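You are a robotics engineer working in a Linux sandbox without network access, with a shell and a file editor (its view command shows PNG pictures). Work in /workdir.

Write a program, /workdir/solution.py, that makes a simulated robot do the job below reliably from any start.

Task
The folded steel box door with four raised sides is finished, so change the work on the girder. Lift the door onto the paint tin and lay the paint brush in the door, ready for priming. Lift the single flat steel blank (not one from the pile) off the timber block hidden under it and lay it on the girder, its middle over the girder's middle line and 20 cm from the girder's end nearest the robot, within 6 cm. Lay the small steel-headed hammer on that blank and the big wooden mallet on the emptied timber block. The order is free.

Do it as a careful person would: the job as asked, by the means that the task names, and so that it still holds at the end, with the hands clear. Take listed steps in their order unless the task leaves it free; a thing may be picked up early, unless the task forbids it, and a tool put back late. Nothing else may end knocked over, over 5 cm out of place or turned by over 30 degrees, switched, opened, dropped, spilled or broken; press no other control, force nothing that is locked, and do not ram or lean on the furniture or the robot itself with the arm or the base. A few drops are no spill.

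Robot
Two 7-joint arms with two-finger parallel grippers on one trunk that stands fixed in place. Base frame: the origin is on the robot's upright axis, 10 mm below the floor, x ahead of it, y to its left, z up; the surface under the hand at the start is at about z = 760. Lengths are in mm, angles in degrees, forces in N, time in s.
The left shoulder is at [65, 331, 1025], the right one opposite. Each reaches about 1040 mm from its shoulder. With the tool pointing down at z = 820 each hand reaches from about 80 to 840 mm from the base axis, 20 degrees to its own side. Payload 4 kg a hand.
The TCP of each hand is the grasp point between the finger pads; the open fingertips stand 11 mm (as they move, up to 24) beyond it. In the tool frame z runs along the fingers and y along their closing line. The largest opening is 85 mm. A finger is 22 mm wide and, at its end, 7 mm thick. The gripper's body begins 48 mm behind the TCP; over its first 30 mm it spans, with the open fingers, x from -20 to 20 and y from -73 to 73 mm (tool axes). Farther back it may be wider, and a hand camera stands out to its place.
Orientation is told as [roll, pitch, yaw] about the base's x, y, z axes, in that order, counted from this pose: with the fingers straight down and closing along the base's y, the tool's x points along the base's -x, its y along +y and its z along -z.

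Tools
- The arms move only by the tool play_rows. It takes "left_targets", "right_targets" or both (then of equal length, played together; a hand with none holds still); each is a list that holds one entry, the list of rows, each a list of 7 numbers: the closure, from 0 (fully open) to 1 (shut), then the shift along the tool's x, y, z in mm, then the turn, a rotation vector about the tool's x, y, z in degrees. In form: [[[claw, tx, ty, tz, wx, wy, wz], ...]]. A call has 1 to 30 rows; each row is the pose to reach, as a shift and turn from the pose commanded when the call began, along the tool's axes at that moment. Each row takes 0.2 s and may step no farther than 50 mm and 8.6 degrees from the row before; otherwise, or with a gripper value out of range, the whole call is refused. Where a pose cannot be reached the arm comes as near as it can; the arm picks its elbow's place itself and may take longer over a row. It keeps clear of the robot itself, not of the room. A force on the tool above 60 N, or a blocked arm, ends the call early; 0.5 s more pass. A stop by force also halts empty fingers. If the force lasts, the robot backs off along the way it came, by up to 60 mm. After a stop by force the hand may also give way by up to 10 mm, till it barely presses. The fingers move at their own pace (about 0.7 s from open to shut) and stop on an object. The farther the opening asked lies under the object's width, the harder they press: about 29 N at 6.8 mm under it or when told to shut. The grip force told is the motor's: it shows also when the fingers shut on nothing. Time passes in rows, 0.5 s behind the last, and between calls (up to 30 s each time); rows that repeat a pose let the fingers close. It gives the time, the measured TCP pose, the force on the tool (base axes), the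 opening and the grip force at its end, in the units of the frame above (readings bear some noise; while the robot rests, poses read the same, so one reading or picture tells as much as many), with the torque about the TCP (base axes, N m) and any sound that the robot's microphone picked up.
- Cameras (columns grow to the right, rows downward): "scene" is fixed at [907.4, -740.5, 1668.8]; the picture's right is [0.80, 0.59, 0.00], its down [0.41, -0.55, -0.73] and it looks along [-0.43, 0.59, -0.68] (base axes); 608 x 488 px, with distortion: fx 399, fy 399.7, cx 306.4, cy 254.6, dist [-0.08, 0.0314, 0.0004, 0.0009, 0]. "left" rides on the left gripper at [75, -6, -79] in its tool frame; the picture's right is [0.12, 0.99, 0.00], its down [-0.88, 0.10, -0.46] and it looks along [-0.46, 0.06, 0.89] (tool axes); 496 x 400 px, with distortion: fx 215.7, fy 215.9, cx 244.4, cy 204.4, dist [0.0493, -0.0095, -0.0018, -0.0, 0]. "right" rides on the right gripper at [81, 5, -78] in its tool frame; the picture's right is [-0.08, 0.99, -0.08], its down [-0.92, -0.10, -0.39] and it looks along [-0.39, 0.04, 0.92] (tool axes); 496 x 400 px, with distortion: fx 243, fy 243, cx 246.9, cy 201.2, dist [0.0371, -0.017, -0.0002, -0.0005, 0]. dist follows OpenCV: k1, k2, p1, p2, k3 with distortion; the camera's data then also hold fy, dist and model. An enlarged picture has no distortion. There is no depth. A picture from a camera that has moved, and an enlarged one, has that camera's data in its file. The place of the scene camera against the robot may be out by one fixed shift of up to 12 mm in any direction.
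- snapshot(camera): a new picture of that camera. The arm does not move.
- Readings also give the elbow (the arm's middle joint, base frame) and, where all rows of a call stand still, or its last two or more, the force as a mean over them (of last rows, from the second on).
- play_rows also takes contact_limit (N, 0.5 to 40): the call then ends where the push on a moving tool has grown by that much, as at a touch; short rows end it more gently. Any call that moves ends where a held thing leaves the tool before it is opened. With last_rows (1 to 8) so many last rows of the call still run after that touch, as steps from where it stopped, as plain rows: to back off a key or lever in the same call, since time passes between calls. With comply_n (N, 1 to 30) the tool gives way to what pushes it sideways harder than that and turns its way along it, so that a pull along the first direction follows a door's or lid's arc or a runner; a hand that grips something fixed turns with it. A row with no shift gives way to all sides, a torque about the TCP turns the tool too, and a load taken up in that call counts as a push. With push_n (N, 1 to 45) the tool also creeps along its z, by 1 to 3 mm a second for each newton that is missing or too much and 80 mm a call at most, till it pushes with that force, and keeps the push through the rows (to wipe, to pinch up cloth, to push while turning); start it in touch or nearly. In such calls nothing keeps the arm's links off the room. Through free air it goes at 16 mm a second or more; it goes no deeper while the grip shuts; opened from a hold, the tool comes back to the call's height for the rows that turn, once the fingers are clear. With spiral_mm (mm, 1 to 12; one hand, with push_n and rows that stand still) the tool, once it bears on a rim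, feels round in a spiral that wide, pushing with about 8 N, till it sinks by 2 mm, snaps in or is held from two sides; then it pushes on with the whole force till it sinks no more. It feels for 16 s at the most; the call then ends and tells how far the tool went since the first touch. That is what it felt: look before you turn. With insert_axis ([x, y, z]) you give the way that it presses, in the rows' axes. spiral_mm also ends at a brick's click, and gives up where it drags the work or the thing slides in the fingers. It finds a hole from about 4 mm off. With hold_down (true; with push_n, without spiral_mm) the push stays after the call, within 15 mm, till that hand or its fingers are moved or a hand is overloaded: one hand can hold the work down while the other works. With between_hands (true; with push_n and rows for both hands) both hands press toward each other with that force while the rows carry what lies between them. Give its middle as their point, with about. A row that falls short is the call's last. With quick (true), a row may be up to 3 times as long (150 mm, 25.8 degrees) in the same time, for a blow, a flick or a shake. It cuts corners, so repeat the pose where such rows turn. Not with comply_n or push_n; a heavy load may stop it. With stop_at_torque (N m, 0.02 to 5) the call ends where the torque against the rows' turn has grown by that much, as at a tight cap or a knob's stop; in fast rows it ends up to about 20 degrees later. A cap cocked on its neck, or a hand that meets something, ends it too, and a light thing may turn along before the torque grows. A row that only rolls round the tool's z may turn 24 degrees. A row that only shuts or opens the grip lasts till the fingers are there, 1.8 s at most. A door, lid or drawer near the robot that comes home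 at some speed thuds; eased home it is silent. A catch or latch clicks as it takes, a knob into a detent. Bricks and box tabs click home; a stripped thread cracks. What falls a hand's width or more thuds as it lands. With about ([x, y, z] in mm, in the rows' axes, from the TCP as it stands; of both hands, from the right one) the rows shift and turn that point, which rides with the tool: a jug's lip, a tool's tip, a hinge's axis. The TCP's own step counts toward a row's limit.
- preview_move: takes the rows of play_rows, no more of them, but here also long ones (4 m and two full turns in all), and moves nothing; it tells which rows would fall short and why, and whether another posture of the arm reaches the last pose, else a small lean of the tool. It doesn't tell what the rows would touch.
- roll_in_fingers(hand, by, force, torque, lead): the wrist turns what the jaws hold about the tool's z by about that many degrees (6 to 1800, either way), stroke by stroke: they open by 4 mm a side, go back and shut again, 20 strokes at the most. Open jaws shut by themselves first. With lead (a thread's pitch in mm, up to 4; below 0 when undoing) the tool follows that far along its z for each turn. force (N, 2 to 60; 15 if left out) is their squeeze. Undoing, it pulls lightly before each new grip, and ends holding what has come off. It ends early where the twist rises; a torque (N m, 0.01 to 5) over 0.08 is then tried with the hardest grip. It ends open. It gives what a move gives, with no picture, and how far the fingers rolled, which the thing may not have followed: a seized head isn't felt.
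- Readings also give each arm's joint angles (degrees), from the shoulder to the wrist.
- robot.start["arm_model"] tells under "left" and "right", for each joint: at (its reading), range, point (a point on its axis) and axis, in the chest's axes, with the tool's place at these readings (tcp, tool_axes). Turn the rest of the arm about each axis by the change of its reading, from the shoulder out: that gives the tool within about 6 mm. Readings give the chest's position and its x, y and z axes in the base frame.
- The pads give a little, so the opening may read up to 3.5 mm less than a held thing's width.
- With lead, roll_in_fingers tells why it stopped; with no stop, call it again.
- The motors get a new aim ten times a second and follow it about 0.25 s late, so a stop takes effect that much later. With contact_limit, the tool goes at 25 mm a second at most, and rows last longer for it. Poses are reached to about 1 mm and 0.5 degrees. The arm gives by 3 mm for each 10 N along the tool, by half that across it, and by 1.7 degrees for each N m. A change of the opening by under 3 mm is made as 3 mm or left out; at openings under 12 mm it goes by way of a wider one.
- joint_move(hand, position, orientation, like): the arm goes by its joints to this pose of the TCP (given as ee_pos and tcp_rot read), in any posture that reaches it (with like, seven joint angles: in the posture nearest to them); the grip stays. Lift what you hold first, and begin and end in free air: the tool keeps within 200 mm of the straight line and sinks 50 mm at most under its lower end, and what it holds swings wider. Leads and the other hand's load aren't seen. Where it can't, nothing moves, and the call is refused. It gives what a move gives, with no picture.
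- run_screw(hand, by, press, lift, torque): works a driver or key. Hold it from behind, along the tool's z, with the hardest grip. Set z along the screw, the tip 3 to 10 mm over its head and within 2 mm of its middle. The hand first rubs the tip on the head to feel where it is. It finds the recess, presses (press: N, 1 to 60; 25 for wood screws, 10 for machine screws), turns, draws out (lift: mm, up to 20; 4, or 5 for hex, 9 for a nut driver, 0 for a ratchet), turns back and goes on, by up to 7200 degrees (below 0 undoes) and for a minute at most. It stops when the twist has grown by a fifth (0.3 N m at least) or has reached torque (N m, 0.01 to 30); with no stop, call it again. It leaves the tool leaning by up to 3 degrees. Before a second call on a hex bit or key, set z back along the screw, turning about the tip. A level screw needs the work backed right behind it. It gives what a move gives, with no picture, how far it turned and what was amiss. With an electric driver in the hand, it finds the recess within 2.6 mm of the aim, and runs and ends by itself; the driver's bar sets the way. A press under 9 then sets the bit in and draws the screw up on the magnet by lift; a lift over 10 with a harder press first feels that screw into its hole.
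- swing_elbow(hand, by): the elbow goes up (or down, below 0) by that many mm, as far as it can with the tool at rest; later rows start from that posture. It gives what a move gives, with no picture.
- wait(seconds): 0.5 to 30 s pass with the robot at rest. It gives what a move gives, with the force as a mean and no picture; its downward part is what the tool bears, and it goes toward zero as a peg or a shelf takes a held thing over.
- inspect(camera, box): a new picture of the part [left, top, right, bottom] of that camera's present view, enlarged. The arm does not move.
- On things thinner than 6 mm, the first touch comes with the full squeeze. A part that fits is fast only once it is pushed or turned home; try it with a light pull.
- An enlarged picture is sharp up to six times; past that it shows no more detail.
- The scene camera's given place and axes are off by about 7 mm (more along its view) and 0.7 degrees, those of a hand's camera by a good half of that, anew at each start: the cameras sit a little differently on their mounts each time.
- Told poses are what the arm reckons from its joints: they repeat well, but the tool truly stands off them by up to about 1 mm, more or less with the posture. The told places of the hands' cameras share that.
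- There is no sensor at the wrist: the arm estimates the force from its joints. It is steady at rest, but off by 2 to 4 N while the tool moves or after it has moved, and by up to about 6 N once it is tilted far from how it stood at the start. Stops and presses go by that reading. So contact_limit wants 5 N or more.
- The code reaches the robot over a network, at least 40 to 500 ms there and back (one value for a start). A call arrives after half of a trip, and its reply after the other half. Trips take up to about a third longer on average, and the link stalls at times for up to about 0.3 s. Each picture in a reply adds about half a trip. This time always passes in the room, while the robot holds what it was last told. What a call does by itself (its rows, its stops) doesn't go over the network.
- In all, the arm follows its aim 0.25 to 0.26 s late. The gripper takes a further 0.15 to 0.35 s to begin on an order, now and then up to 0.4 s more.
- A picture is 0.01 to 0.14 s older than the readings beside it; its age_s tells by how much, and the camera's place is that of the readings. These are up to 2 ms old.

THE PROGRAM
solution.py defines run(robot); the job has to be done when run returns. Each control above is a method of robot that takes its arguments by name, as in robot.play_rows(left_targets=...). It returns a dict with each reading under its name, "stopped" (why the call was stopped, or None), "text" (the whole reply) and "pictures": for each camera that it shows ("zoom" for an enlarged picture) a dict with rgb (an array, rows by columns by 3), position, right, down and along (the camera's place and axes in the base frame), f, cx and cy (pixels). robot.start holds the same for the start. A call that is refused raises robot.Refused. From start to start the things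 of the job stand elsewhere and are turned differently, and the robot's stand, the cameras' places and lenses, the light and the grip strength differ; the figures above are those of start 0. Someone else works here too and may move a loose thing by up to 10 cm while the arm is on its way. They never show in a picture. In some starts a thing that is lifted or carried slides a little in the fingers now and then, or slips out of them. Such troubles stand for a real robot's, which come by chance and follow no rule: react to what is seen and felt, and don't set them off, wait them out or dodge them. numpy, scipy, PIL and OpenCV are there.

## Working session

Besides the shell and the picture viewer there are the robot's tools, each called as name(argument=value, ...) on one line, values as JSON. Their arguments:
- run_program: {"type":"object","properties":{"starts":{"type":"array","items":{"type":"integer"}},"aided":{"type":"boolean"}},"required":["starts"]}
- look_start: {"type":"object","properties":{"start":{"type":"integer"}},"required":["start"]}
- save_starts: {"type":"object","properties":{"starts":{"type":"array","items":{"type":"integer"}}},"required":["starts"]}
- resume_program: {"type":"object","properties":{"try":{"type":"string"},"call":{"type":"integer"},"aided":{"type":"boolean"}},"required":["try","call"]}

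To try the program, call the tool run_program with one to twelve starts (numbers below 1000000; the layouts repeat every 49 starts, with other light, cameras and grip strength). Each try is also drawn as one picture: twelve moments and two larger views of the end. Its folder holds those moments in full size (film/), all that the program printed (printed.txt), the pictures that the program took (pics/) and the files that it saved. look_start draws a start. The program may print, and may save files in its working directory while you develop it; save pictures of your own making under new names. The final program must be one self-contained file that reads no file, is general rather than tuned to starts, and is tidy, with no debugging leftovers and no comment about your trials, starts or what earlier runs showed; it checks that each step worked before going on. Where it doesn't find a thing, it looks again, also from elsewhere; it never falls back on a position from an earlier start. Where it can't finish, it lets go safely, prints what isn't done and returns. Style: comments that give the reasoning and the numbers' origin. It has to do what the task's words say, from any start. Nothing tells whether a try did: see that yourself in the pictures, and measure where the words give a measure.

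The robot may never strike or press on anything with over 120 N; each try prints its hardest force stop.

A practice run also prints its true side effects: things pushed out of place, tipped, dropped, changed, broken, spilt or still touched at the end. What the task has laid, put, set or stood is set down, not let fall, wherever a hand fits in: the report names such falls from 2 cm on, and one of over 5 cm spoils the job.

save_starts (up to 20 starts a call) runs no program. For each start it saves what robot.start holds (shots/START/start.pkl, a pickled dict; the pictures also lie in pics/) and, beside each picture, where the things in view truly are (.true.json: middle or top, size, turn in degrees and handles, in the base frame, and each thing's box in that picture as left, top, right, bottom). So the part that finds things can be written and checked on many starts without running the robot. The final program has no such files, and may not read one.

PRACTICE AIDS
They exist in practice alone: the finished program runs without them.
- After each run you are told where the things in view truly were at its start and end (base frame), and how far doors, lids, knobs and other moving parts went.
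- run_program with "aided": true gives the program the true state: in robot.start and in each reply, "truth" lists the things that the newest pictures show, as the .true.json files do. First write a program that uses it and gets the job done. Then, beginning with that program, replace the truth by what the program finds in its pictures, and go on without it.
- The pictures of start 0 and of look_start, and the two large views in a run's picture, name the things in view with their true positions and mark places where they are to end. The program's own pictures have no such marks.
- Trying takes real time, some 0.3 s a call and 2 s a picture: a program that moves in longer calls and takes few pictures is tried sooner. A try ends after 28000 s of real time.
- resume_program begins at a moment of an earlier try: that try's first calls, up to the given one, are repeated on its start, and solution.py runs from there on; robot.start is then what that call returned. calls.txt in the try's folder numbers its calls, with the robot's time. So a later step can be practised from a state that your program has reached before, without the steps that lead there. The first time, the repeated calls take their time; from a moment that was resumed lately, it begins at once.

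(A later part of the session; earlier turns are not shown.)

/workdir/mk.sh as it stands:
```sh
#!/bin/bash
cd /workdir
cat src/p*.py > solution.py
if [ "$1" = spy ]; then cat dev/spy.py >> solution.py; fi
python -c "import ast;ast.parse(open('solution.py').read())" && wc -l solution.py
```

```bash
cd /workdir; cat src/p2b_tools.py src/p4_arms.py
```

```text
CARRY_HEIGHT = 275.0       # over the table: 50 mm above the door's rim on the girder
# How far a tool may hang below that. The mallet's head always dips; the hammer's handle does if it slides in the grip.
DROOP = {"brush": 0, "hammer": 70, "mallet": 50}


def tool_grips(name):
    """Grips across the handle, leaning along it, with the camera on either side; and what each costs."""
    tool, thick = TOOLS[name], name == "mallet"
    # Only the mallet's handle lies high enough for a hand that leans sideways, and only its head is in the way.
    lean, sideways, farther, roll = combinations(np.arange(-45, 46, 11.25), (0, -14, 14) if thick else (0,),
                                                 (0, 20) if thick else (0,), (0, 180))
    handle = np.interp(tool.grip, *np.array(tool.half_widths)[:, [0, 2]].T)
    height = np.maximum(handle + 3, 2.5 + tip_below_tcp(lean))
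    # The pads cross the handle below the TCP, so a leaning hand stands back by as much.
    back = np.minimum(height - handle, 15) * np.tan(np.radians(lean))
    grips = shift(tool.grip - back - farther, 0, height) @ spin(X, sideways) @ pointing(0, lean, roll)
    # The finger tips go down to 2.5 mm over the surface; the rest of the hand has to keep well off it.
    balls = hand_balls(TOOL_OPENING)
    usable = balls_clearance(grips, balls[4:], [Solid(shift(), (400, 400), 0, -50, 0)]) > 8
    cost = 0.1 * np.abs(lean) + 0.5 * np.abs(sideways) + farther
    if thick:
        # Its head is too thick for the fingers, so it is held off balance and tips until the handle meets the hand:
        # by 41 degrees on the camera's side, by 54 on the other. A hand that leans that way lessens the tipping.
        tipping = np.where(roll, 41, 54) - lean
        usable &= (tipping < 65) & (balls_clearance(grips, balls, solids_of(name, shift())[:1]) > 0)
        cost += 0.15 * tipping
    return grips[usable], cost[usable]


def plan_tool(name, things, goals, goal_cost):
    """The best one-handed carry of a tool to one of the goals. One that reaches under a sheet is first drawn out."""
    start, tool = things[name], TOOLS[name]
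    solids = obstacles(things, name)
    high = things["girder"][2, 3] + CARRY_HEIGHT + DROOP[name]
    balls = hand_balls(TOOL_OPENING)

    def raised(T, height):
        T = T.copy()
        T[..., 2, 3] = np.maximum(T[..., 2, 3], height)
        return T

    def column(T):
        """Poses from T up to the carrying height, along a new axis."""
        return np.stack([raised(T, height) for height in np.linspace(T[..., 2, 3].min(), high, 8)], -3)

    def hand_room(hand, poses):
        return np.minimum(arm_room(hand, poses, (0,))[0], gap_room(poses, balls, solids))

    def way_out(T, grip):
        """The empty hand's way: out along the fingers, then straight up."""
        clear = T @ grip @ shift(z=-55)
        return np.concatenate([(T @ grip)[..., None, :, :], column(clear)], -3)

    draws = np.array([0, 40, -40, 80, -80, 130, -130, 180, -180, 240, -240])
    drawn = start @ shift(draws, 0, 10)
    lifts = np.concatenate([start @ shift(draws[:, None] * [0.33, 0.67], 0, 10), column(drawn)], 1)
    lift_room = gap_room(lifts, tool.balls, solids + OWN_BODY)
    # A tool that starts close beside something can do no better than not to come closer.
    lift_room = np.where(lift_room >= gap_room(lifts[0, :1], tool.balls, solids) - 1, np.maximum(lift_room, 25), lift_room)

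    options = []
    for hand in HANDS:
        for grip, grip_cost in zip(*tool_grips(name)):
            pick = np.minimum(hand_room(hand, way_out(start, grip)[None]), np.minimum(lift_room, hand_room(hand, lifts @ grip)))
            pick_cost = unease(pick) + 0.05 * np.abs(draws) + grip_cost
            d = pick_cost.argmin()
            place = arm_room(hand, np.stack([goals @ grip, raised(goals, high) @ grip], 1), (0,))[0]
            place_cost = unease(place) + goal_cost
            options += [(pick_cost[d] + place_cost[g], hand, grip, grip_cost, d, g) for g in np.argsort(place_cost)[:12]]

    best = None
    for at_least, hand, grip, grip_cost, d, g in sorted(options, key=lambda option: option[0])[:120]:
        if best is not None and at_least > best.cost:
            break
        # Across with the hand on a straight line, while the tool turns about it one way round or the other.
        a, b = lifts[d, -1] @ shift(tool.grip), raised(goals[g], high) @ shift(tool.grip)
        short_turn = wrapped(yaw_of(b) - yaw_of(a))
        for turn in (short_turn, short_turn - 360 * np.sign(short_turn)):
            share = np.linspace(0, 1, 13)[1:]
            x, y = (a[:2, 3] + share[:, None] * (b[:2, 3] - a[:2, 3])).T
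            across = lying(x, y, high, yaw_of(a) + share * turn) @ shift(-tool.grip)
            approach, retreat = way_out(start, grip)[::-1], way_out(goals[g], grip)
            way = np.concatenate([start[None], start[None] @ shift(z=10), drawn[d, None], lifts[d, -1:], across, goals[g, None]])
            poses = np.concatenate([approach, lifts[d] @ grip, across @ grip, retreat])
            reach, posture = arm_room(hand, poses[None])
            # What the tool is laid on is no obstacle, so the last of the way is judged 20 mm higher.
            poses[-len(retreat):, 2, 3] += 20
            room = min(reach[0], gap_room(poses, balls, solids), lift_room[d], gap_room(across, tool.balls, solids + OWN_BODY))
            cost = 2 * unease(room) + goal_cost[g] + 0.05 * abs(draws[d]) + grip_cost + 0.015 * abs(turn)
            if best is None or cost < best.cost:
                hold = Hold(grip, [*approach[[0, -2, -1]]], [*seen_from(goals[g], retreat[[1, -1]])], posture[0])
                best = Carry(cost, room, {hand: hold}, way, goals[g])
    return best


def tool_outline(name):
    """The tool's outline as a polygon of (x, y, height)."""
    side = np.array(TOOLS[name].half_widths, float)
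    return np.concatenate([side, side[::-1] * [1, -1, 1]])


def margin_within(name, poses, polygon):
    """How far the tool's outline keeps inside the polygon, for poses in the polygon's frame."""
    return inside(polygon, carried(poses, tool_outline(name))[..., :2]).min(-1)


def rectangle(half):
    return np.array([(1, 1), (-1, 1), (-1, -1), (1, -1)]) * np.array(half)


def brush_goals(things):
    """Flat on the door's floor, clear of its sides. The hand comes down over the tin, so as not to tip the door."""
    x, y, yaw = combinations((-40, 0, 40), (-40, 0, 40), np.arange(0, 360, 15.0))
    poses = lying(x, y, 1, yaw)
    goals = things["door"] @ poses
    on_tin = things["door"][2, 3] < things["girder"][2, 3] + (TRESTLE + TIN_HEIGHT) / 2
    middle = things["tin" if on_tin else "door"][:2, 3]
    off = np.linalg.norm((goals @ shift(TOOLS["brush"].grip))[:, :2, 3] - middle, axis=-1)
    fits = margin_within("brush", poses, rectangle(DOOR)) > 25
    return goals[fits], (0.001 * (x ** 2 + y ** 2) + 0.02 * np.maximum(off - 50, 0) ** 2)[fits]


def hammer_goals(things):
    """Wholly on the blank, with its weight over the girder so that the sheet cannot tip."""
    x, y, yaw = combinations(np.arange(110, 261, 30.0), (-25, 0, 25), np.arange(0, 360, 15.0))
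    goals = things["girder"] @ lying(x, y, TRESTLE + 1, yaw) @ shift(-TOOLS["hammer"].mass_at)
    poses = seen_from(things["blank"], goals)
    fits = margin_within("hammer", poses, blank_outline()) > 20
    return goals[fits], (0.001 * (poses[:, :2, 3] ** 2).sum(-1) + 0.004 * y ** 2)[fits]


# On the block the mallet's handle dips 4 degrees more than on the table, to meet the block's far edge.
MALLET_DIP = shift(MALLET_HEAD, 0, 42) @ spin(Y, -4) @ shift(-MALLET_HEAD, 0, -42)


def mallet_goals(things):
    """Along the block, the head 60 mm from its middle: weight and handle both bear on it."""
    end, askew = combinations((0, 180), (-8, 0, 8))
    under_head = things["block"] @ spin(Z, end) @ lying(60, 0, TRESTLE, askew)
    return under_head @ shift(-MALLET_HEAD) @ MALLET_DIP, 0.3 * np.abs(askew)


TOOL_GOALS = {"brush": brush_goals, "hammer": hammer_goals, "mallet": mallet_goals}


def parking_goals(name, edge, *arrangements):
    """Free places on the table between the arms, out from under the sheets in each of these arrangements.

    `edge` tells how near to the robot the table is known to reach, along the girder from its end."""
    girder, tool = arrangements[0]["girder"], TOOLS[name]
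    x, y, yaw = combinations(edge + np.arange(0, 241, 30.0), np.arange(-450, 451, 30.0), np.arange(0, 360, 30.0))
    poses = lying(x, y, 0, yaw) @ shift(-tool.grip)
    goals = girder @ poses[carried(poses, tool_outline(name) * [1, 0, 1])[..., 0].min(-1) > edge - 1]
    shadows = [solid._replace(low=-300) for things in arrangements for solid in obstacles(things, name)]
    room = np.minimum(gap_room(goals[:, None], tool.balls, shadows), balls_clearance(goals, [(tool.grip, 0, 30, 60)], shadows))
    # Best midway between the arms; the mallet goes on to the left, so it may stay on that side.
    aside = (goals @ shift(tool.grip))[:, 1, 3] - (200 if name == "mallet" else 0)
    cost = 2 * unease(room - 10) + 0.0002 * aside ** 2
    best = np.argsort(cost)[:60]
    return goals[best], cost[best]


# ---------------------------------------------------------------- moving
ABOVE_ALL = 295.0          # over the table; the highest thing is the mallet on the block, at 261
TRAVEL_HEIGHT = 380.0      # of the TCP; a level hand reaches 73 mm lower
TOUCH = 9.0                # N; the force reading wanders by up to 4 N while the tool moves


def eased(poses, step, reach):
    """Shares of each leg of a way, about `step` mm a row at most, starting and ending gently.

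    A turn counts as the way of a point `reach` mm from the axis. Gives (leg, share) for each row."""
    lengths = [max(mm, reach * np.radians(degrees), 1e-3) for mm, degrees in poses]
    ends = np.r_[0, np.cumsum(lengths)]
    rows = int(np.ceil(ends[-1] / step))
    speed = np.minimum(1, np.minimum(np.arange(1, rows + 3), np.arange(rows + 2, 0, -1)) / 3)
    gone = ends[-1] * np.cumsum(speed) / speed.sum()
    legs = np.minimum(np.searchsorted(ends, gone) - 1, len(lengths) - 1)
    return [(leg, (at - ends[leg]) / lengths[leg]) for leg, at in zip(legs, gone)]


class Arms:
    """Moves the hands along absolute poses, on top of the robot's relative rows."""

    def __init__(self, robot):
        self.robot = robot
        self.readings = robot.start
        self.closure = {hand: 1 - min(self.width(hand) / 85, 1) for hand in HANDS}

    def pose(self, hand):
        T = shift(*self.readings[f"{hand}_ee_pos"])
        T[:3, :3] = Rotation.from_euler("xyz", self.readings[f"{hand}_tcp_rot"], degrees=True).as_matrix()
        return T @ DOWN

    def width(self, hand):
        return self.readings[f"{hand}_grip_width"]

    def call(self, control, **arguments):
        try:
            self.readings = getattr(self.robot, control)(**arguments)
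        except self.robot.Refused as refusal:
            raise Setback(f"{control} was refused: {refusal}") from None
        return self.readings["stopped"]

    def play(self, rows, **options):
        """Play one pose a row for each hand; gives why it stopped early, or None.

        Rows count from the commanded pose, which a stop or a load moves off. Counting them from the measured
        pose brings the hand back to where it is wanted."""
        count = len(next(iter(rows.values())))
        for first in range(0, count, 30):
            targets = {}
            for hand, poses in rows.items():
                steps = seen_from(self.pose(hand), np.array(poses[first:first + 30]))
                turns = Rotation.from_matrix(steps[:, :3, :3]).as_rotvec(degrees=True)
                targets[f"{hand}_targets"] = [np.c_[np.full(len(steps), self.closure[hand]), steps[:, :3, 3], turns].tolist()]
            stopped = self.call("play_rows", **targets, **options)
            if stopped:
                return stopped
        return None

    def follow(self, ways, step=40, **options):
        """Move the hands together through their poses; gives why they stopped early, or None."""
        ways = {hand: [self.pose(hand), *way] for hand, way in ways.items()}
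        legs = np.max([[distance(a, b) for a, b in zip(way, way[1:])] for way in ways.values()], 0)
        rows = eased(legs, step, 320)       # 40 mm are then 7.2 degrees, of the 8.6 that a row may turn
        return self.play({hand: [between(way[leg], way[leg + 1], share) for leg, share in rows]
                          for hand, way in ways.items()}, **options)

    def move(self, ways, step=40, **options):
        """Like follow, but it has to get there."""
        stopped = self.follow(ways, step, **options)
        self.expect({hand: way[-1] for hand, way in ways.items()}, stopped)

    def creep(self, ways):
        """Move close by things: slowly, and ending at the first touch."""
        self.move(ways, 15, contact_limit=TOUCH)

    def expect(self, poses, stopped):
        if stopped:
            raise Setback(f"the move was stopped: {stopped}")
        for hand, pose in poses.items():
            mm, degrees = distance(self.pose(hand), pose)
            if mm > 10 or degrees > 5:
                raise Setback(f"the {hand} hand fell short by {mm:.0f} mm and {degrees:.0f} degrees")

    def bear(self, way, grips, step, **options):
        """Take a held thing through its poses, so that the hands keep their places on it."""
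        rows = eased([distance(a, b) for a, b in zip(way, way[1:])], step, 320)
        poses = [between(way[leg], way[leg + 1], share) for leg, share in rows]
        return self.play({hand: [T @ grip for T in poses] for hand, grip in grips.items()}, **options)

    def set_opening(self, hands, opening):
        for hand in hands:
            self.closure[hand] = 1 - opening / 85
        self.play({hand: [self.pose(hand)] * 2 for hand in hands})

    def chain(self, hand, joints):
        """The tool's poses, and the elbow's places, for rows of joint angles."""
        model = self.robot.start["arm_model"][hand]
        T = shift(*self.robot.start["chest position"])
        for i, (at, point, axis) in enumerate(zip(model["at"], np.array(model["point"]), np.array(model["axis"]))):
            T = T @ shift(*point) @ spin(axis / np.linalg.norm(axis), joints[:, i] - at) @ shift(*-point)
            if i == 3:
                elbow = carried(T, [point])[:, 0]
        tool = shift(*model["tcp"])
        tool[:3, :3] = Rotation.from_matrix(np.transpose(model["tool_axes"])).as_matrix()
        return T @ tool, elbow

    def joint_way(self, hand, goal, floor):
        """Closely spaced joint angles up to the goal, such that hand and elbow stay over the floor and off the mast.

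        Where the straight way would dip, the arm first rears up: upper arm upright, forearm rising."""
        now, best = np.array(self.readings[f"{hand}_joint angles"]), None
        for rearing in (0, 0.35, 0.7, 1):
            stations = np.array([now, now + (goal - now) * 0.1, goal - (goal - now) * 0.1, goal])
            stations[1:3, [1, 3]] += rearing * (np.array([10, 65]) - stations[1:3, [1, 3]])
            way = np.concatenate([np.linspace(a, b, int(np.abs(b - a).max() / 3) + 2) for a, b in zip(stations, stations[1:])])
            poses, elbow = self.chain(hand, way)
            below = [Solid(shift(), (2000, 2000), 0, 0, floor)]
            gap = min(balls_clearance(poses, hand_balls(85), below + OWN_BODY[:1]).min(), elbow[:, 2].min() - 70 - floor)
            if best is None or gap > best[0] + 1:
                best = gap, way, poses
            if gap >= 0:
                break
        return best[1:]

    def travel(self, hand, pose, table, posture=None):
        """Go over all things to a pose in free air, ending with the wrist turned as in the given posture.

        A long joint_move may take any way round, with the elbow low. So it is given short hops along a checked way."""
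        start, end = (aloft(hand, T, table + TRAVEL_HEIGHT) for T in (self.pose(hand), pose))
        if distance(start, self.pose(hand))[0] > 25:
            self.move({hand: [start]})
        if posture is None:
            posture = arm_posture(hand, end, 0)[0]
        postures = np.concatenate([both_wrists(arm_posture(hand, end, swivel)[0]) for swivel in (0, -30, 30)])
        goal = postures[np.abs(postures - posture).sum(-1).argmin()]
        way, poses = self.joint_way(hand, np.clip(goal, -JOINT_RANGES + 3, JOINT_RANGES - 3), table + ABOVE_ALL)
        poses[-1], at = end, 0
        while at < len(way) - 1:
            # Hops do not end with the wrist straight, where a pose says nothing about its joints.
            ends = [i for i in range(at + 1, len(way)) if abs(way[i, 5]) > 15 or i == len(way) - 1]
            at = max(itertools.takewhile(lambda i: nearly_straight(poses[at:i + 1]), ends), default=at + 1)
            orientation = Rotation.from_matrix((poses[at] @ DOWN)[:3, :3]).as_euler("xyz", degrees=True)
            stopped = self.call("joint_move", hand=hand, position=poses[at, :3, 3].tolist(),
                                orientation=orientation.tolist(), like=way[at].tolist())
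            self.expect({hand: poses[at]}, stopped)
        if distance(end, pose)[0] > 1:
            self.move({hand: [pose]})

    def rest(self, hand, table):
        """Out of the other arm's way, high on its own side."""
        pose = shift(330, 520 * SIDE[hand], table + 400) @ pointing(0, 0)
        if distance(self.pose(hand), pose)[0] > 20:
            self.travel(hand, pose, table)


def nearly_straight(poses):
    """Whether joint_move can take this way as it is: it allows 200 mm off the straight line and 50 mm of sinking."""
    places = poses[:, :3, 3]
    off = np.linalg.norm(places - np.linspace(places[0], places[-1], len(places)), axis=-1)
    return off.max() < 110 and places[:, 2].min() > min(places[0, 2], places[-1, 2]) - 20


def aloft(hand, T, height):
    """The pose raised to this height, and moved toward or from the shoulder as far as keeps it well in reach."""
    T = shift(z=max(height - T[2, 3], 0)) @ T
    wrist = T[:3, 3] - WRIST_TO_TCP * T[:3, 2] - SHOULDER[hand]
    out = np.hypot(*wrist[:2])
    nearest, farthest = (np.sqrt(max(span ** 2 - wrist[2] ** 2, 0)) for span in (FOLDED + 30, STRETCHED - 25))
    return shift(*(wrist[:2] / out * (np.clip(out, nearest, farthest) - out))) @ T
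```

```bash
cd /workdir; cat src/p5_job.py; cat dev/spy.py
```

```text
# ---------------------------------------------------------------- the job
# support: what it is to end on. after: the step that has to be done before. in_the_way: the tool that it may shut in.
# held: the openings that show a good grip (empty fingers read 0; the pads give by up to 3.5 mm). load: N on each hand.
Step = namedtuple("Step", "words support after in_the_way held load")
# The order is free. The brush goes in first, while the door still lies firmly on the girder.
STEPS = {"brush": Step("the brush in the door", "door", None, None, (15, 36), 1),
         "door": Step("the door on the tin", "tin", None, "hammer", (0.5, 7), 5),
         "blank": Step("the blank on the girder", "girder", "door", "mallet", (0.5, 7), 5),
         "hammer": Step("the hammer on the blank", "blank", "blank", None, (17, 31), 3),
         "mallet": Step("the mallet on the timber block", "block", "blank", None, (17, 33), 8)}
EASY = 18.0                # room that is worth no detour to improve on
HOPELESS = -25.0           # room at which the hand would surely touch, or fall short
ATTEMPTS = 6


class Job:
    def __init__(self, robot):
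        self.arms = Arms(robot)
        self.eyes = Eyes(self.arms)
        self.things = self.eyes.things
        self.false_alarms = set()      # things that seemed moved from close by, but proved not to be
        self.edge = None

    def work(self):
        self.eyes.look_round()
        # The table's edge runs square to the girder, and each tool has its weight over the table.
        self.edge = min((seen_from(self.things["girder"], weight_of(name, self.things[name]))[0, 3]
                         for name in TOOLS if name not in self.eyes.doubtful), default=0)
        for name in STEPS:
            self.step(name)
        # A later step may have disturbed an earlier one, so each is looked at once more, and mended if need be.
        self.eyes.doubtful.update(STEPS)
        for name in STEPS:
            self.step(name)

    def done(self, name):
        """Whether the thing was last seen where the task wants it."""
        support = STEPS[name].support
        if name not in self.things or {name, support} & self.eyes.doubtful:
            return False
        T = self.things[name]
        if name == "blank":       # 15 of the 60 mm allowed are kept for errors of sight
            return distance(T, self.things["girder"] @ shift(BLANK_FROM_END, 0, TRESTLE))[0] < 45
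        return bearing(self.things, name, T, support) > 20

    def step(self, name):
        """Carry and look until the thing is seen in its place."""
        step = STEPS[name]
        if step.after and not self.done(step.after):
            return
        try:
            for _ in range(ATTEMPTS):
                self.eyes.settle(step.support)
                self.eyes.settle(name)
                if self.done(name):
                    return
                self.attempt(*self.next_carry(name))
        except Setback as setback:
            print(f"Cannot get {step.words}: {setback}.")

    def attempt(self, name, carry, support):
        """One carry, and a look at what came of it."""
        before, moved = dict(self.things), None
        riders = [tool for tool in TOOLS if name in TOPS and bearing(before, tool, before[tool], name) > 0]
        try:
            self.carry(name, carry, support)
        except Setback as setback:
            print(f"While moving the {name}: {setback}.")
            moved = setback.moved
        for tool in riders:
            self.things[tool] = self.things[name] @ seen_from(before[name], before[tool])
        self.eyes.doubtful.update({name, moved or name, *riders})
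        for thing in (moved or name, name, *riders):
            self.eyes.settle(thing)
        if moved and apart(moved, before[moved], self.things[moved]).max() < 5:
            self.false_alarms.add(moved)

    def plan(self, name, things):
        if name == "door":
            return choose_door_carry(things)
        if name == "blank":
            return BlankPlanner(things).plan(things["door"])
        return plan_tool(name, things, *TOOL_GOALS[name](things))

    def next_carry(self, name):
        """What to carry next for this step, how, and onto what.

        The sheets overhang their supports. A tool that would be hard to take from under one is first put aside."""
        carry, tool = self.plan(name, self.things), STEPS[name].in_the_way
        if tool and tool not in self.eyes.doubtful and self.things[tool][2, 3] < self.eyes.table + 10:
            after = {**self.things, "blank": self.things["girder"] @ shift(BLANK_FROM_END, 0, TRESTLE), name: carry.goal}
            after.pop("brush")
            later = self.plan(tool, after)
            if later.room < EASY:
                aside = plan_tool(tool, self.things, *parking_goals(tool, self.edge, self.things, after))
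                if min(aside.room, self.plan(tool, {**after, tool: aside.goal}).room) > later.room + 5:
                    return tool, aside, None
        if carry.room < HOPELESS:
            raise Setback(f"no hand can get at the {name} and take it there")
        return name, carry, STEPS[name].support

    def check_unmoved(self, name, hands, **options):
        if name not in self.false_alarms and self.eyes.has_moved(name, hands, **options):
            raise Setback(f"the {name} is no longer where it was seen", moved=name)

    def holding(self, name, hands):
        least, most = STEPS[name].held
        return [hand for hand in hands if least <= self.arms.width(hand) <= most]

    def take(self, name, holds, opening):
        """Bring the hands into their grips and shut them. On any trouble they come out the way they went in."""
        arms, table = self.arms, self.eyes.table
        for hand in HANDS:
            if hand not in holds or hand == "right" and len(holds) == 2:
                arms.rest(hand, table)
        for hand, hold in holds.items():
            arms.travel(hand, hold.approach[0], table, hold.posture)
        arms.set_opening(holds, opening)
        passed = 0
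        try:
            for passed in (0, 1):
                if not (name == "blank" and passed):      # level cameras see the sheet edge on
                    self.check_unmoved(name, holds)
                arms.creep({hand: [hold.approach[passed + 1]] for hand, hold in holds.items()})
            arms.set_opening(holds, 0)
            if len(self.holding(name, holds)) < len(holds):
                raise Setback("the fingers did not shut on it")
        except Setback:
            arms.set_opening(holds, opening)
            arms.follow({hand: hold.approach[passed::-1] for hand, hold in holds.items()}, 10)
            raise

    def carry(self, name, carry, support):
        """Take the thing, carry it and set it down. If that fails on the way, it is put back where it lay."""
        arms, holds, way = self.arms, carry.holds, carry.way
        opening = TOOL_OPENING if name in TOOLS else SHEET_OPENING
        self.take(name, holds, opening)
        grips = {hand: seen_from(way[0], arms.pose(hand)) for hand in holds}
        try:
            self.take_across(name, way, grips, support)
            self.set_down(name, way[-1], grips)
        except Setback:
            self.take_back(name, carry, grips, opening)
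            raise
        self.things[name] = lying(*carry.goal[:2, 3], (carry.goal @ shift(MALLET_HEAD))[2, 3], yaw_of(carry.goal))
        if distance(way[-1], carry.goal)[0] > 1:      # the right hand draws the door the rest of the way
            self.let_go({"left": [way[-1] @ T for T in holds["left"].retreat]}, opening)
            arms.bear([way[-1], carry.goal], {"right": grips["right"]}, 5)
            holds = {"right": holds["right"]}
        self.let_go({hand: [carry.goal @ T for T in hold.retreat] for hand, hold in holds.items()}, opening)

    def let_go(self, ways, opening):
        self.arms.set_opening(ways, opening)
        self.arms.follow({hand: way[:1] for hand, way in ways.items()}, 6)
        if any(len(way) > 1 for way in ways.values()):
            self.arms.follow({hand: way[1:] for hand, way in ways.items()}, 20)

    def take_across(self, name, way, grips, support):
        """Lift slowly, go across and come down to just over the goal, minding the grip and the support."""
        def go(poses, step):
            stopped = self.arms.bear(poses, grips, step)
            if len(self.holding(name, grips)) < len(grips):
                raise Setback("it slipped out of the fingers")
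            self.arms.expect({hand: poses[-1] @ grip for hand, grip in grips.items()}, stopped)

        top = int(np.argmax(way[:, 2, 3] > way[:, 2, 3].max() - 1))
        go(way[:top + 1], 10)
        if name == "door":        # later it hides the tin
            self.check_unmoved(support, ["right"], tolerance=10, held={name: way[top]})
        go(way[top:-1], 25)
        if name in TOOLS and support:
            self.check_unmoved(support, grips, tolerance=12, held={name: way[-2]})
        go([way[-2], shift(z=35) @ way[-1]], 15)

    def set_down(self, name, goal, grips):
        """Lower the thing until it is felt to bear, which has to be at about the expected height."""
        hand, grip = next(iter(grips.items()))
        over, under = shift(z=35) @ goal, shift(z=-10 if name == "blank" else -18) @ goal
        for _ in range(2):
            # At 1.7 mm a row the arm's lag adds 2 mm, or 7 N, to the push.
            touched = self.arms.bear([over, under], grips, 1.7, contact_limit=7 + STEPS[name].load)
            height = (self.arms.pose(hand) - goal @ grip)[2, 3]
            if height < 12:
                # The blank gives too softly for a touch to be felt, but the girder cannot have gone.
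                if touched or name == "blank":
                    return
                raise Setback("nothing was felt under it")
            self.arms.bear([shift(z=height) @ goal, over], grips, 5)
        raise Setback(f"it met something {height:.0f} mm over its place")

    def take_back(self, name, carry, grips, opening):
        """Go back along the way and let go where the thing lay. A hand that has lost its tool only opens and rises."""
        arms, way, holding = self.arms, carry.way, self.holding(name, grips)
        hand = (holding or list(grips))[0]
        here = arms.pose(hand) @ np.linalg.inv(grips[hand])
        detours = [distance(a, here)[0] + distance(here, b)[0] - distance(a, b)[0] for a, b in zip(way, way[1:])]
        passed = int(np.argmin(detours))
        if not holding and here[2, 3] > way[0, 2, 3] + 15 and name != "blank":
            arms.set_opening(grips, opening)
            self.things[name] = lying(*here[:2, 3], way[0, 2, 3], yaw_of(here))
            return
        arms.bear([here, *way[passed:0:-1], shift(z=10) @ way[0]], grips, 15)
        arms.bear([shift(z=10) @ way[0], way[0]], grips, 1.7, contact_limit=7 + STEPS[name].load)
        self.let_go({hand: hold.approach[1::-1] for hand, hold in carry.holds.items()}, opening)

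    def finish(self):
        """Take the hands clear, and say what is not done."""
        for hand in HANDS:
            try:
                self.arms.rest(hand, self.eyes.table)
            except Setback as setback:
                print(f"The {hand} hand is not back at rest: {setback}.")
        undone = [step.words for name, step in STEPS.items() if not self.done(name)]
        print("Not done: " + "; ".join(undone) + "." if undone else "All five things are seen in their places.")


def run(robot):
    job = Job(robot)
    try:
        job.work()
    except Setback as setback:
        print(f"Cannot go on: {setback}.")
    job.finish()


# ======== development instrumentation (appended by mk.sh spy)
import pickle, time
np.set_printoptions(precision=1, suppress=True, linewidth=200)
NAMES = {'door':('folded box door',90),'blank':('sheet metal blank',90),'block':('timber block',90),'tin':('paint tin',0),'brush':('paint brush',0),'hammer':('ball-pein hammer',0),'mallet':('wooden mallet',0),'girder':('steel girder',90)}
RAW, LOG, TAG = {}, [], ['start']
def dbg(*a): print(*a, file=open('dbg.txt', 'a'))
def true_pose(k):
    t = RAW.get(NAMES[k][0])
    if t: return lying(*t['centre'], t['yaw'] + NAMES[k][1]) @ shift(-800 * (k == 'girder'))
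def terr(k, T):
    return '' if true_pose(k) is None else 'err %s tilt %s' % (apart(k, true_pose(k), T).round(), RAW[NAMES[k][0]]['tilt'])
def wrap(cls, name):
    def deco(f):
        old = getattr(cls, name); setattr(cls, name, lambda self, *a, **k: f(old, self, *a, **k))
    return deco
@wrap(Eyes, 'view')
def _(old, self, hand, reply=None):
    tag = 'start' if reply else TAG[0]
    reply = reply or self.arms.robot.snapshot(camera=hand)
    for t in reply.get('truth') or []:
        o = RAW.get(t['name'])
        if o and t['name'] in [v[0] for v in NAMES.values()] and np.linalg.norm(np.subtract(o['centre'], t['centre'])) > 3: dbg('   truth moved', t['name'], o['centre'], t['centre'], t['yaw'], t['tilt'])
        RAW[t['name']] = t
    pic = dict(reply['pictures'][hand]); pic['rgb'] = cv2.imencode('.png', pic['rgb'])[1]
    e = dict(tag=tag, hand=hand, pic=pic, poses={k: self.arms.pose(k) for k in HANDS}, widths={k: self.arms.width(k) for k in HANDS},
             raw={k: v for k, v in RAW.items() if 'moves' not in v}, things=dict(self.things), girder=LOG[0] if LOG else (true_pose('door') @ shift(-166, 0, -178) if RAW else None))
    LOG.append(e['girder']); pickle.dump(e, open('log.pkls', 'ab'))
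    return old(self, hand, reply)
@wrap(Eyes, 'survey')
def _(old, self, askew=0):
    TAG[0] = 'resurvey x' if askew else 'survey'; return old(self, askew)
@wrap(Eyes, 'look_round')
def _(old, self):
    old(self); dbg('table %.1f' % self.table, RAW and RAW['steel girder']['foot_top_z'][0])
@wrap(Eyes, 'accept')
def _(old, self, name, margin, pose):
    dbg(' seen', name, '#%d margin %.2f' % (len(LOG), margin), pose[:3, 3].round(), round(yaw_of(pose)), terr(name, pose)); old(self, name, margin, pose)
@wrap(Eyes, 'look_at')
def _(old, self, name):
    TAG[0] = 'find ' + name; r = old(self, name)
    if not r: dbg(' NOT SEEN', name, len(LOG))
    return r
@wrap(Eyes, 'where_expected')
def _(old, self, name, views, held=None):
    s, m = old(self, name, views, held); dbg('  %s #%d fit %.2f share %.2f in_sight %.2f' % (TAG[0], len(LOG), *s[:3]), apart(name, self.things[name], s.pose).round()); return s, m
@wrap(Eyes, 'has_moved')
def _(old, self, name, hands, **k):
    TAG[0] = ('support ' if k else 'confirm ') + name; return old(self, name, hands, **k)
@wrap(Job, 'carry')
def _(old, self, name, carry, support):
    dbg('CARRY', name, 'to', support, 'room %.0f' % carry.room, *carry.holds, 'goal', carry.goal[:3, 3].round(), 'cpu %.0f' % time.process_time()); return old(self, name, carry, support)
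CALLS = [0]
@wrap(Arms, 'call')
def _(old, self, control, **k):
    s = old(self, control, **k); l = self.readings; CALLS[0] += 1
    for h in HANDS:
        if h + '_targets' in k and (s or self.closure[h] > 0.9) or s and k.get('hand') == h:
            dbg(f"   c{CALLS[0] + len(LOG) - 2} t={l['t']:.0f} {h[0]} p={np.round(l[h+'_ee_pos']).astype(int).tolist()} F={np.round(l[h+'_wrist_force']).astype(int).tolist()} w={l[h+'_grip_width']} g={l[h+'_finger_force']:.0f}", (s or '')[:70])
    return s
```

```bash
cd /workdir; cat src/p3a_views.py src/p3b_pictures.py
```

```text
# ---------------------------------------------------------------- where to look from
NOMINAL_TABLE = 750.0      # the task gives about 760, and the robot's stand differs by 10 mm either way
# The hand cameras sit 78 mm beside the fingers and 79 behind the TCP. The fingers fill the lower third of the
# picture; the middle of the rest lies 12 degrees from the tool's z, toward the fingers.
CAMERA = np.array([78.0, 0.0, -79.0])
SIGHT = np.array([-np.sin(np.radians(12)), 0, np.cos(np.radians(12))])


def looking(target, span, yaw, lean, roll):
    """The tool pose whose camera has the target `span` mm away, amid the free part of its picture."""
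    back = -np.asarray(span, float)[..., None] * SIGHT - CAMERA
    return shift(*target) @ pointing(yaw, lean, roll) @ shift(*np.moveaxis(back, -1, 0))


# Views that together cover all that the arms can reach, as (target with its height over the table, span, yaw,
# lean, roll). Each hand sees the bare table from several sides, which calibrates its camera.
SURVEY = {
    "right": [((420, -60, 0), 520, 40, 20, -90), ((720, 0, 200), 440, 28, 38, 0), ((720, -430, 100), 500, -10, 35, 0),
              ((560, -300, 0), 540, 0, 25, 90), ((420, -400, 0), 520, -10, 12, 0)],
    "left": [((420, 100, 0), 520, -35, 20, -90), ((720, 130, 200), 450, -18, 38, 0), ((620, 470, 177), 470, 12, 35, 0),
             ((480, 380, 0), 580, 0, 28, 90), ((400, 380, 0), 540, 10, 12, 0)],
}


def fresh_view(target, table, solids, earlier, pose_of):
    """The hand and pose that see the target best, from another side than the earlier cameras did."""
    span, yaw, lean = combinations((380, 450, 520), np.arange(-120, 121, 20.0), (-10, 0, 12, 24, 36, 48))
    poses = looking(target, span, yaw, lean, 0)
    poses, span = (values[poses[:, 2, 3] >= table + TRAVEL_HEIGHT] for values in (poses, span))
    rays = (carried(poses, [CAMERA])[:, 0] - target) / span[:, None]
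    hidden = clearance(target + rays[:, None] * np.arange(70, 350, 15.0)[:, None], 10, solids) < 0
    cost = 100 * hidden + 0.03 * span + 0.3 * np.degrees(np.arccos(np.minimum(rays[:, 2], 1)))
    for position in earlier:
        apart = np.degrees(np.arccos(np.clip(rays @ (position - target) / np.linalg.norm(position - target), -1, 1)))
        cost += 2 * np.maximum(28 - apart, 0)
    choices = []
    for hand in HANDS:
        way = np.linalg.norm(poses[:, :3, 3] - pose_of(hand)[:3, 3], axis=-1)
        turn = np.linalg.norm(poses[:, :3, :3] - pose_of(hand)[:3, :3], axis=(1, 2))
        total = cost + unease(arm_room(hand, poses[:, None], (0,))[0]) + 0.02 * way + 3 * turn
        choices.append((total.min(), hand, poses[total.argmin()]))
    return min(choices, key=lambda choice: choice[0])[1:]


# ---------------------------------------------------------------- pictures
FAINT = 0.035              # change a pixel that the table's grain and the cameras' noise seldom pass


def blurred(image, sigma):
    return cv2.GaussianBlur(image, (0, 0), sigma)


def nudge(six):
    """A small change of pose: a shift in mm and a rotation vector in degrees."""
    T = shift(*six[:3])
    T[:3, :3] = Rotation.from_rotvec(six[3:], degrees=True).as_matrix()
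    return T


def edge_field(image):
    """Three vectors for each pixel: its edge at twice the angle, so that light-to-dark and dark-to-light count alike
    (bright steel mirrors both); the way in which the colour grows cooler; and the way in which it grows lighter.

    All are set against the contrast round about, so that any clean edge gives about 1."""
    smooth = blurred(image, 0.7)
    gx, gy = (cv2.Scharr(smooth, -1, *order, scale=1 / 32) for order in ((1, 0), (0, 1)))
    about = 2 * blurred(gx * gx + gy * gy, 3) + FAINT ** 2
    doubled = np.dstack([(gx * gx - gy * gy).sum(-1), 2 * (gx * gy).sum(-1)]) / about.sum(-1, keepdims=True)
    lighter, warmer = (np.dstack([gx[..., i], gy[..., i]]) / np.sqrt(about[..., i, None]) for i in (0, 1))
    return np.dstack([doubled, -warmer, lighter])


def corners_of(solid, above):
    """Points whose convex hull is the part of the solid above this height."""
    turn = np.radians(np.arange(15, 360, 30))
    ring = np.c_[np.cos(turn), np.sin(turn)]
    ring = np.sign(ring) * solid.half + ring * (solid.radius + 3)
    low = max(solid.low, above - solid.frame[2, 3])
    return carried(solid.frame, [(x, y, z) for x, y in ring for z in (low, solid.high)])


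class View:
    """A hand camera's picture without its distortion, as brightness and warmth of colour.

    These are logarithms, so that their steps at an edge depend neither on the light nor on a colour cast."""

    def __init__(self, picture, hand, tool, opening):
        self.hand = hand
        self.told = shift(*picture["position"])
        self.told[:3, :3] = Rotation.from_matrix(np.transpose([picture[k] for k in ("right", "down", "along")])).as_matrix()
        self.camera = self.told
        self.K = np.array([[picture["f"], 0, picture["cx"]], [0, picture.get("fy", picture["f"]), picture["cy"]], [0, 0, 1]])
        rgb = np.asarray(picture["rgb"], np.float32)
        maps = cv2.initUndistortRectifyMap(self.K, np.array(picture.get("dist", np.zeros(5))), None, self.K,
                                           rgb.shape[1::-1], cv2.CV_32FC1)
        # 20 grey levels are added so that the grain of dark parts is not blown up.
        r, g, b = np.moveaxis(cv2.remap(np.log(rgb + 20), *maps, cv2.INTER_CUBIC, borderMode=cv2.BORDER_REPLICATE), -1, 0)
        self.image = np.dstack([(r + g + b) / 3, 2.5 * (r - g) + 0.5 * (g - b)])
        self.edges = edge_field(self.image)
        self.free = cv2.remap(np.ones(rgb.shape[:2], np.uint8), *maps, cv2.INTER_NEAREST)
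        self.free = cv2.erode(self.free, np.ones((5, 5), np.uint8), borderValue=0)
        half, tip = opening / 2, np.interp(opening, (0, 40, 70, 85), (28, 26, 20, 15))
        finger = [(x, half + y, tip + z) for x in (-14, 14) for y, z in ((-4, 0), (11, 0), (-4, -48), (24, -48))]
        link = [(x, y, z) for x in (-22, 22) for y, z in ((half, tip - 40), (half + 34, tip - 50), (-5, -55), (78, -80))]
        for part, side in itertools.product((finger, link), (1, -1)):
            self.cover(self.free, carried(tool, np.array(part) * [1, side, 1]))

    def pixels(self, points):
        """Where points (..., 3) appear. Those behind the camera end up far outside the picture."""
        local = (points - self.camera[:3, 3]) @ self.camera[:3, :3]
        return local[..., :2] / np.maximum(local[..., 2:], 0.5) * np.diag(self.K)[:2] + self.K[:2, 2]

    def cover(self, mask, points):
        """Strike the convex hull of these points off the mask."""
        if ((points - self.camera[:3, 3]) @ self.camera[:3, 2]).max() > 0:
            cv2.fillConvexPoly(mask, cv2.convexHull(np.clip(self.pixels(points), -3e4, 3e4).round().astype(np.int32)), 0)

    def unhidden(self, solids, height):
        """The mask of where neither the fingers nor these solids hide what lies at this height."""
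        mask = self.free.copy()
        for solid in solids:
            if solid.frame[2, 3] + solid.high > height + 10:
                self.cover(mask, corners_of(solid, height))
        return mask

    def from_above(self, chart, mask):
        """Picture and mask laid out on a chart."""
        to_camera = seen_from(self.camera, shift(*chart.corner))[:3, [0, 1, 3]] * [chart.step, chart.step, 1]
        image, mask = (cv2.warpPerspective(source, self.K @ to_camera, chart.size, flags=how | cv2.WARP_INVERSE_MAP)
                       for source, how in ((self.image, cv2.INTER_LINEAR), (mask, cv2.INTER_NEAREST)))
        rows, columns = np.indices(mask.shape, sparse=True)
        return image, mask * (to_camera[2, 0] * columns + to_camera[2, 1] * rows + to_camera[2, 2] > 0)


# A level grid of cells `step` mm wide; its columns run along x and its rows along y.
Chart = namedtuple("Chart", "corner step size")
WORK_AREA = ((120, -850), (1100, 900))     # what the arms can reach, and half a sheet more


def chart_of(area, height, step):
    low, high = np.array(area, float)
    return Chart(np.r_[low, height], step, tuple(int(n) for n in (high - low) / step))


def table_matches(views, table, reach):
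    """Patches of the table's grain that two views share, up to `reach` cells from where they are expected.

    Gives the two views' numbers (n, 2) and the rays to the patch in their cameras' frames (n, 2, 3)."""
    chart, half = chart_of(WORK_AREA, table, 2.0), 13
    grains, usable = [], []
    for view in views:
        image, mask = view.from_above(chart, view.free)
        grain = blurred(image[..., 0], 1) - blurred(image[..., 0], 4)
        grains.append(np.tanh(grain / 0.03))        # so that one strong edge does not outvote the grain
        usable.append(cv2.erode(mask, np.ones((2 * (half + reach) + 1,) * 2, np.uint8), borderValue=0)[::20, ::20])
    pairs, rays = [], []
    for a, b in itertools.combinations(range(len(views)), 2):
        for row, column in 20 * np.argwhere(usable[a] & usable[b]):
            patch, around = (grains[i][row - r:row + r + 1, column - r:column + r + 1] for i, r in ((a, half), (b, half + reach)))
            likeness = cv2.matchTemplate(around, patch, cv2.TM_CCOEFF_NORMED)
            v, u = np.unravel_index(likeness.argmax(), likeness.shape)
            if likeness[v, u] < 0.65 or min(u, v) == 0 or max(u, v) == 2 * reach or (likeness > likeness[v, u] - 0.15).sum() > 20:
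                continue
            # The top of a parabola through the peak and its neighbours, along each axis.
            peak = [at + (p[2] - p[0]) / (4 * p[1] - 2 * p[0] - 2 * p[2] + 1e-9) - reach
                    for at, p in ((u, likeness[v, u - 1:u + 2]), (v, likeness[v - 1:v + 2, u]))]
            places = chart.corner + chart.step * np.array([(column, row, 0), (column + peak[0], row + peak[1], 0)])
            pairs.append((a, b))
            rays.append([(place - views[i].camera[:3, 3]) @ views[i].camera[:3, :3] for i, place in zip((a, b), places)])
    return np.array(pairs), np.array(rays)


def calibrate(views):
    """The table's height, and how each hand's camera sits off its told pose, such that all views agree on the table.

    The task gives 4 mm and 0.4 degrees for the mounts, and up to 1 mm for each told pose."""
    spread = np.array([[3] * 3 + [0.3] * 3] * 2 + [[0.4] * 3 + [0.03] * 3] * len(views))

    def unpacked(x):
        errors = [nudge(six) for six in x[1:].reshape(-1, 6) * spread]
        mounts = dict(zip(HANDS, errors))
        cameras = [view.told @ mounts[view.hand] @ error for view, error in zip(views, errors[2:])]
        return NOMINAL_TABLE + 15 * x[0], mounts, np.array(cameras)

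    def gaps(x):
        table, _, cameras = unpacked(x)
        origins, sights = cameras[pairs, :3, 3], np.einsum("npij,npj->npi", cameras[pairs, :3, :3], rays)
        places = origins[..., :2] + sights[..., :2] * (table - origins[..., 2:]) / sights[..., 2:]
        return places[:, 0] - places[:, 1]

    x = np.zeros(1 + spread.size)
    for reach, tolerances in ((14, (12, 6, 3, 2, 1)), (4, (1, 0.7, 0.7))):
        pairs, rays = table_matches(views, unpacked(x)[0], reach)
        if len(pairs) < 60:
            raise Setback("too little of the table was seen to find its height")
        slopes = np.transpose([(gaps(x + 0.01 * unit) - gaps(x)).ravel() / 0.01 for unit in np.eye(len(x))])
        for tolerance in np.repeat(tolerances, 2):
            # Patches on the things, not on the table, stay apart and so lose their weight.
            gap = gaps(x)
            weight = np.repeat(tolerance ** 2 / (tolerance ** 2 + (gap ** 2).sum(-1)) ** 2, 2)
            x -= np.linalg.solve(slopes.T * weight @ slopes + np.eye(len(x)), slopes.T * weight @ gap.ravel() + x)
        table, mounts, cameras = unpacked(x)
        for view, camera in zip(views, cameras):
            view.camera = camera
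    calibrate.info = (len(pairs), np.median(np.linalg.norm(gap, axis=-1)), x, np.bincount(pairs.ravel()))
    return table, mounts
```

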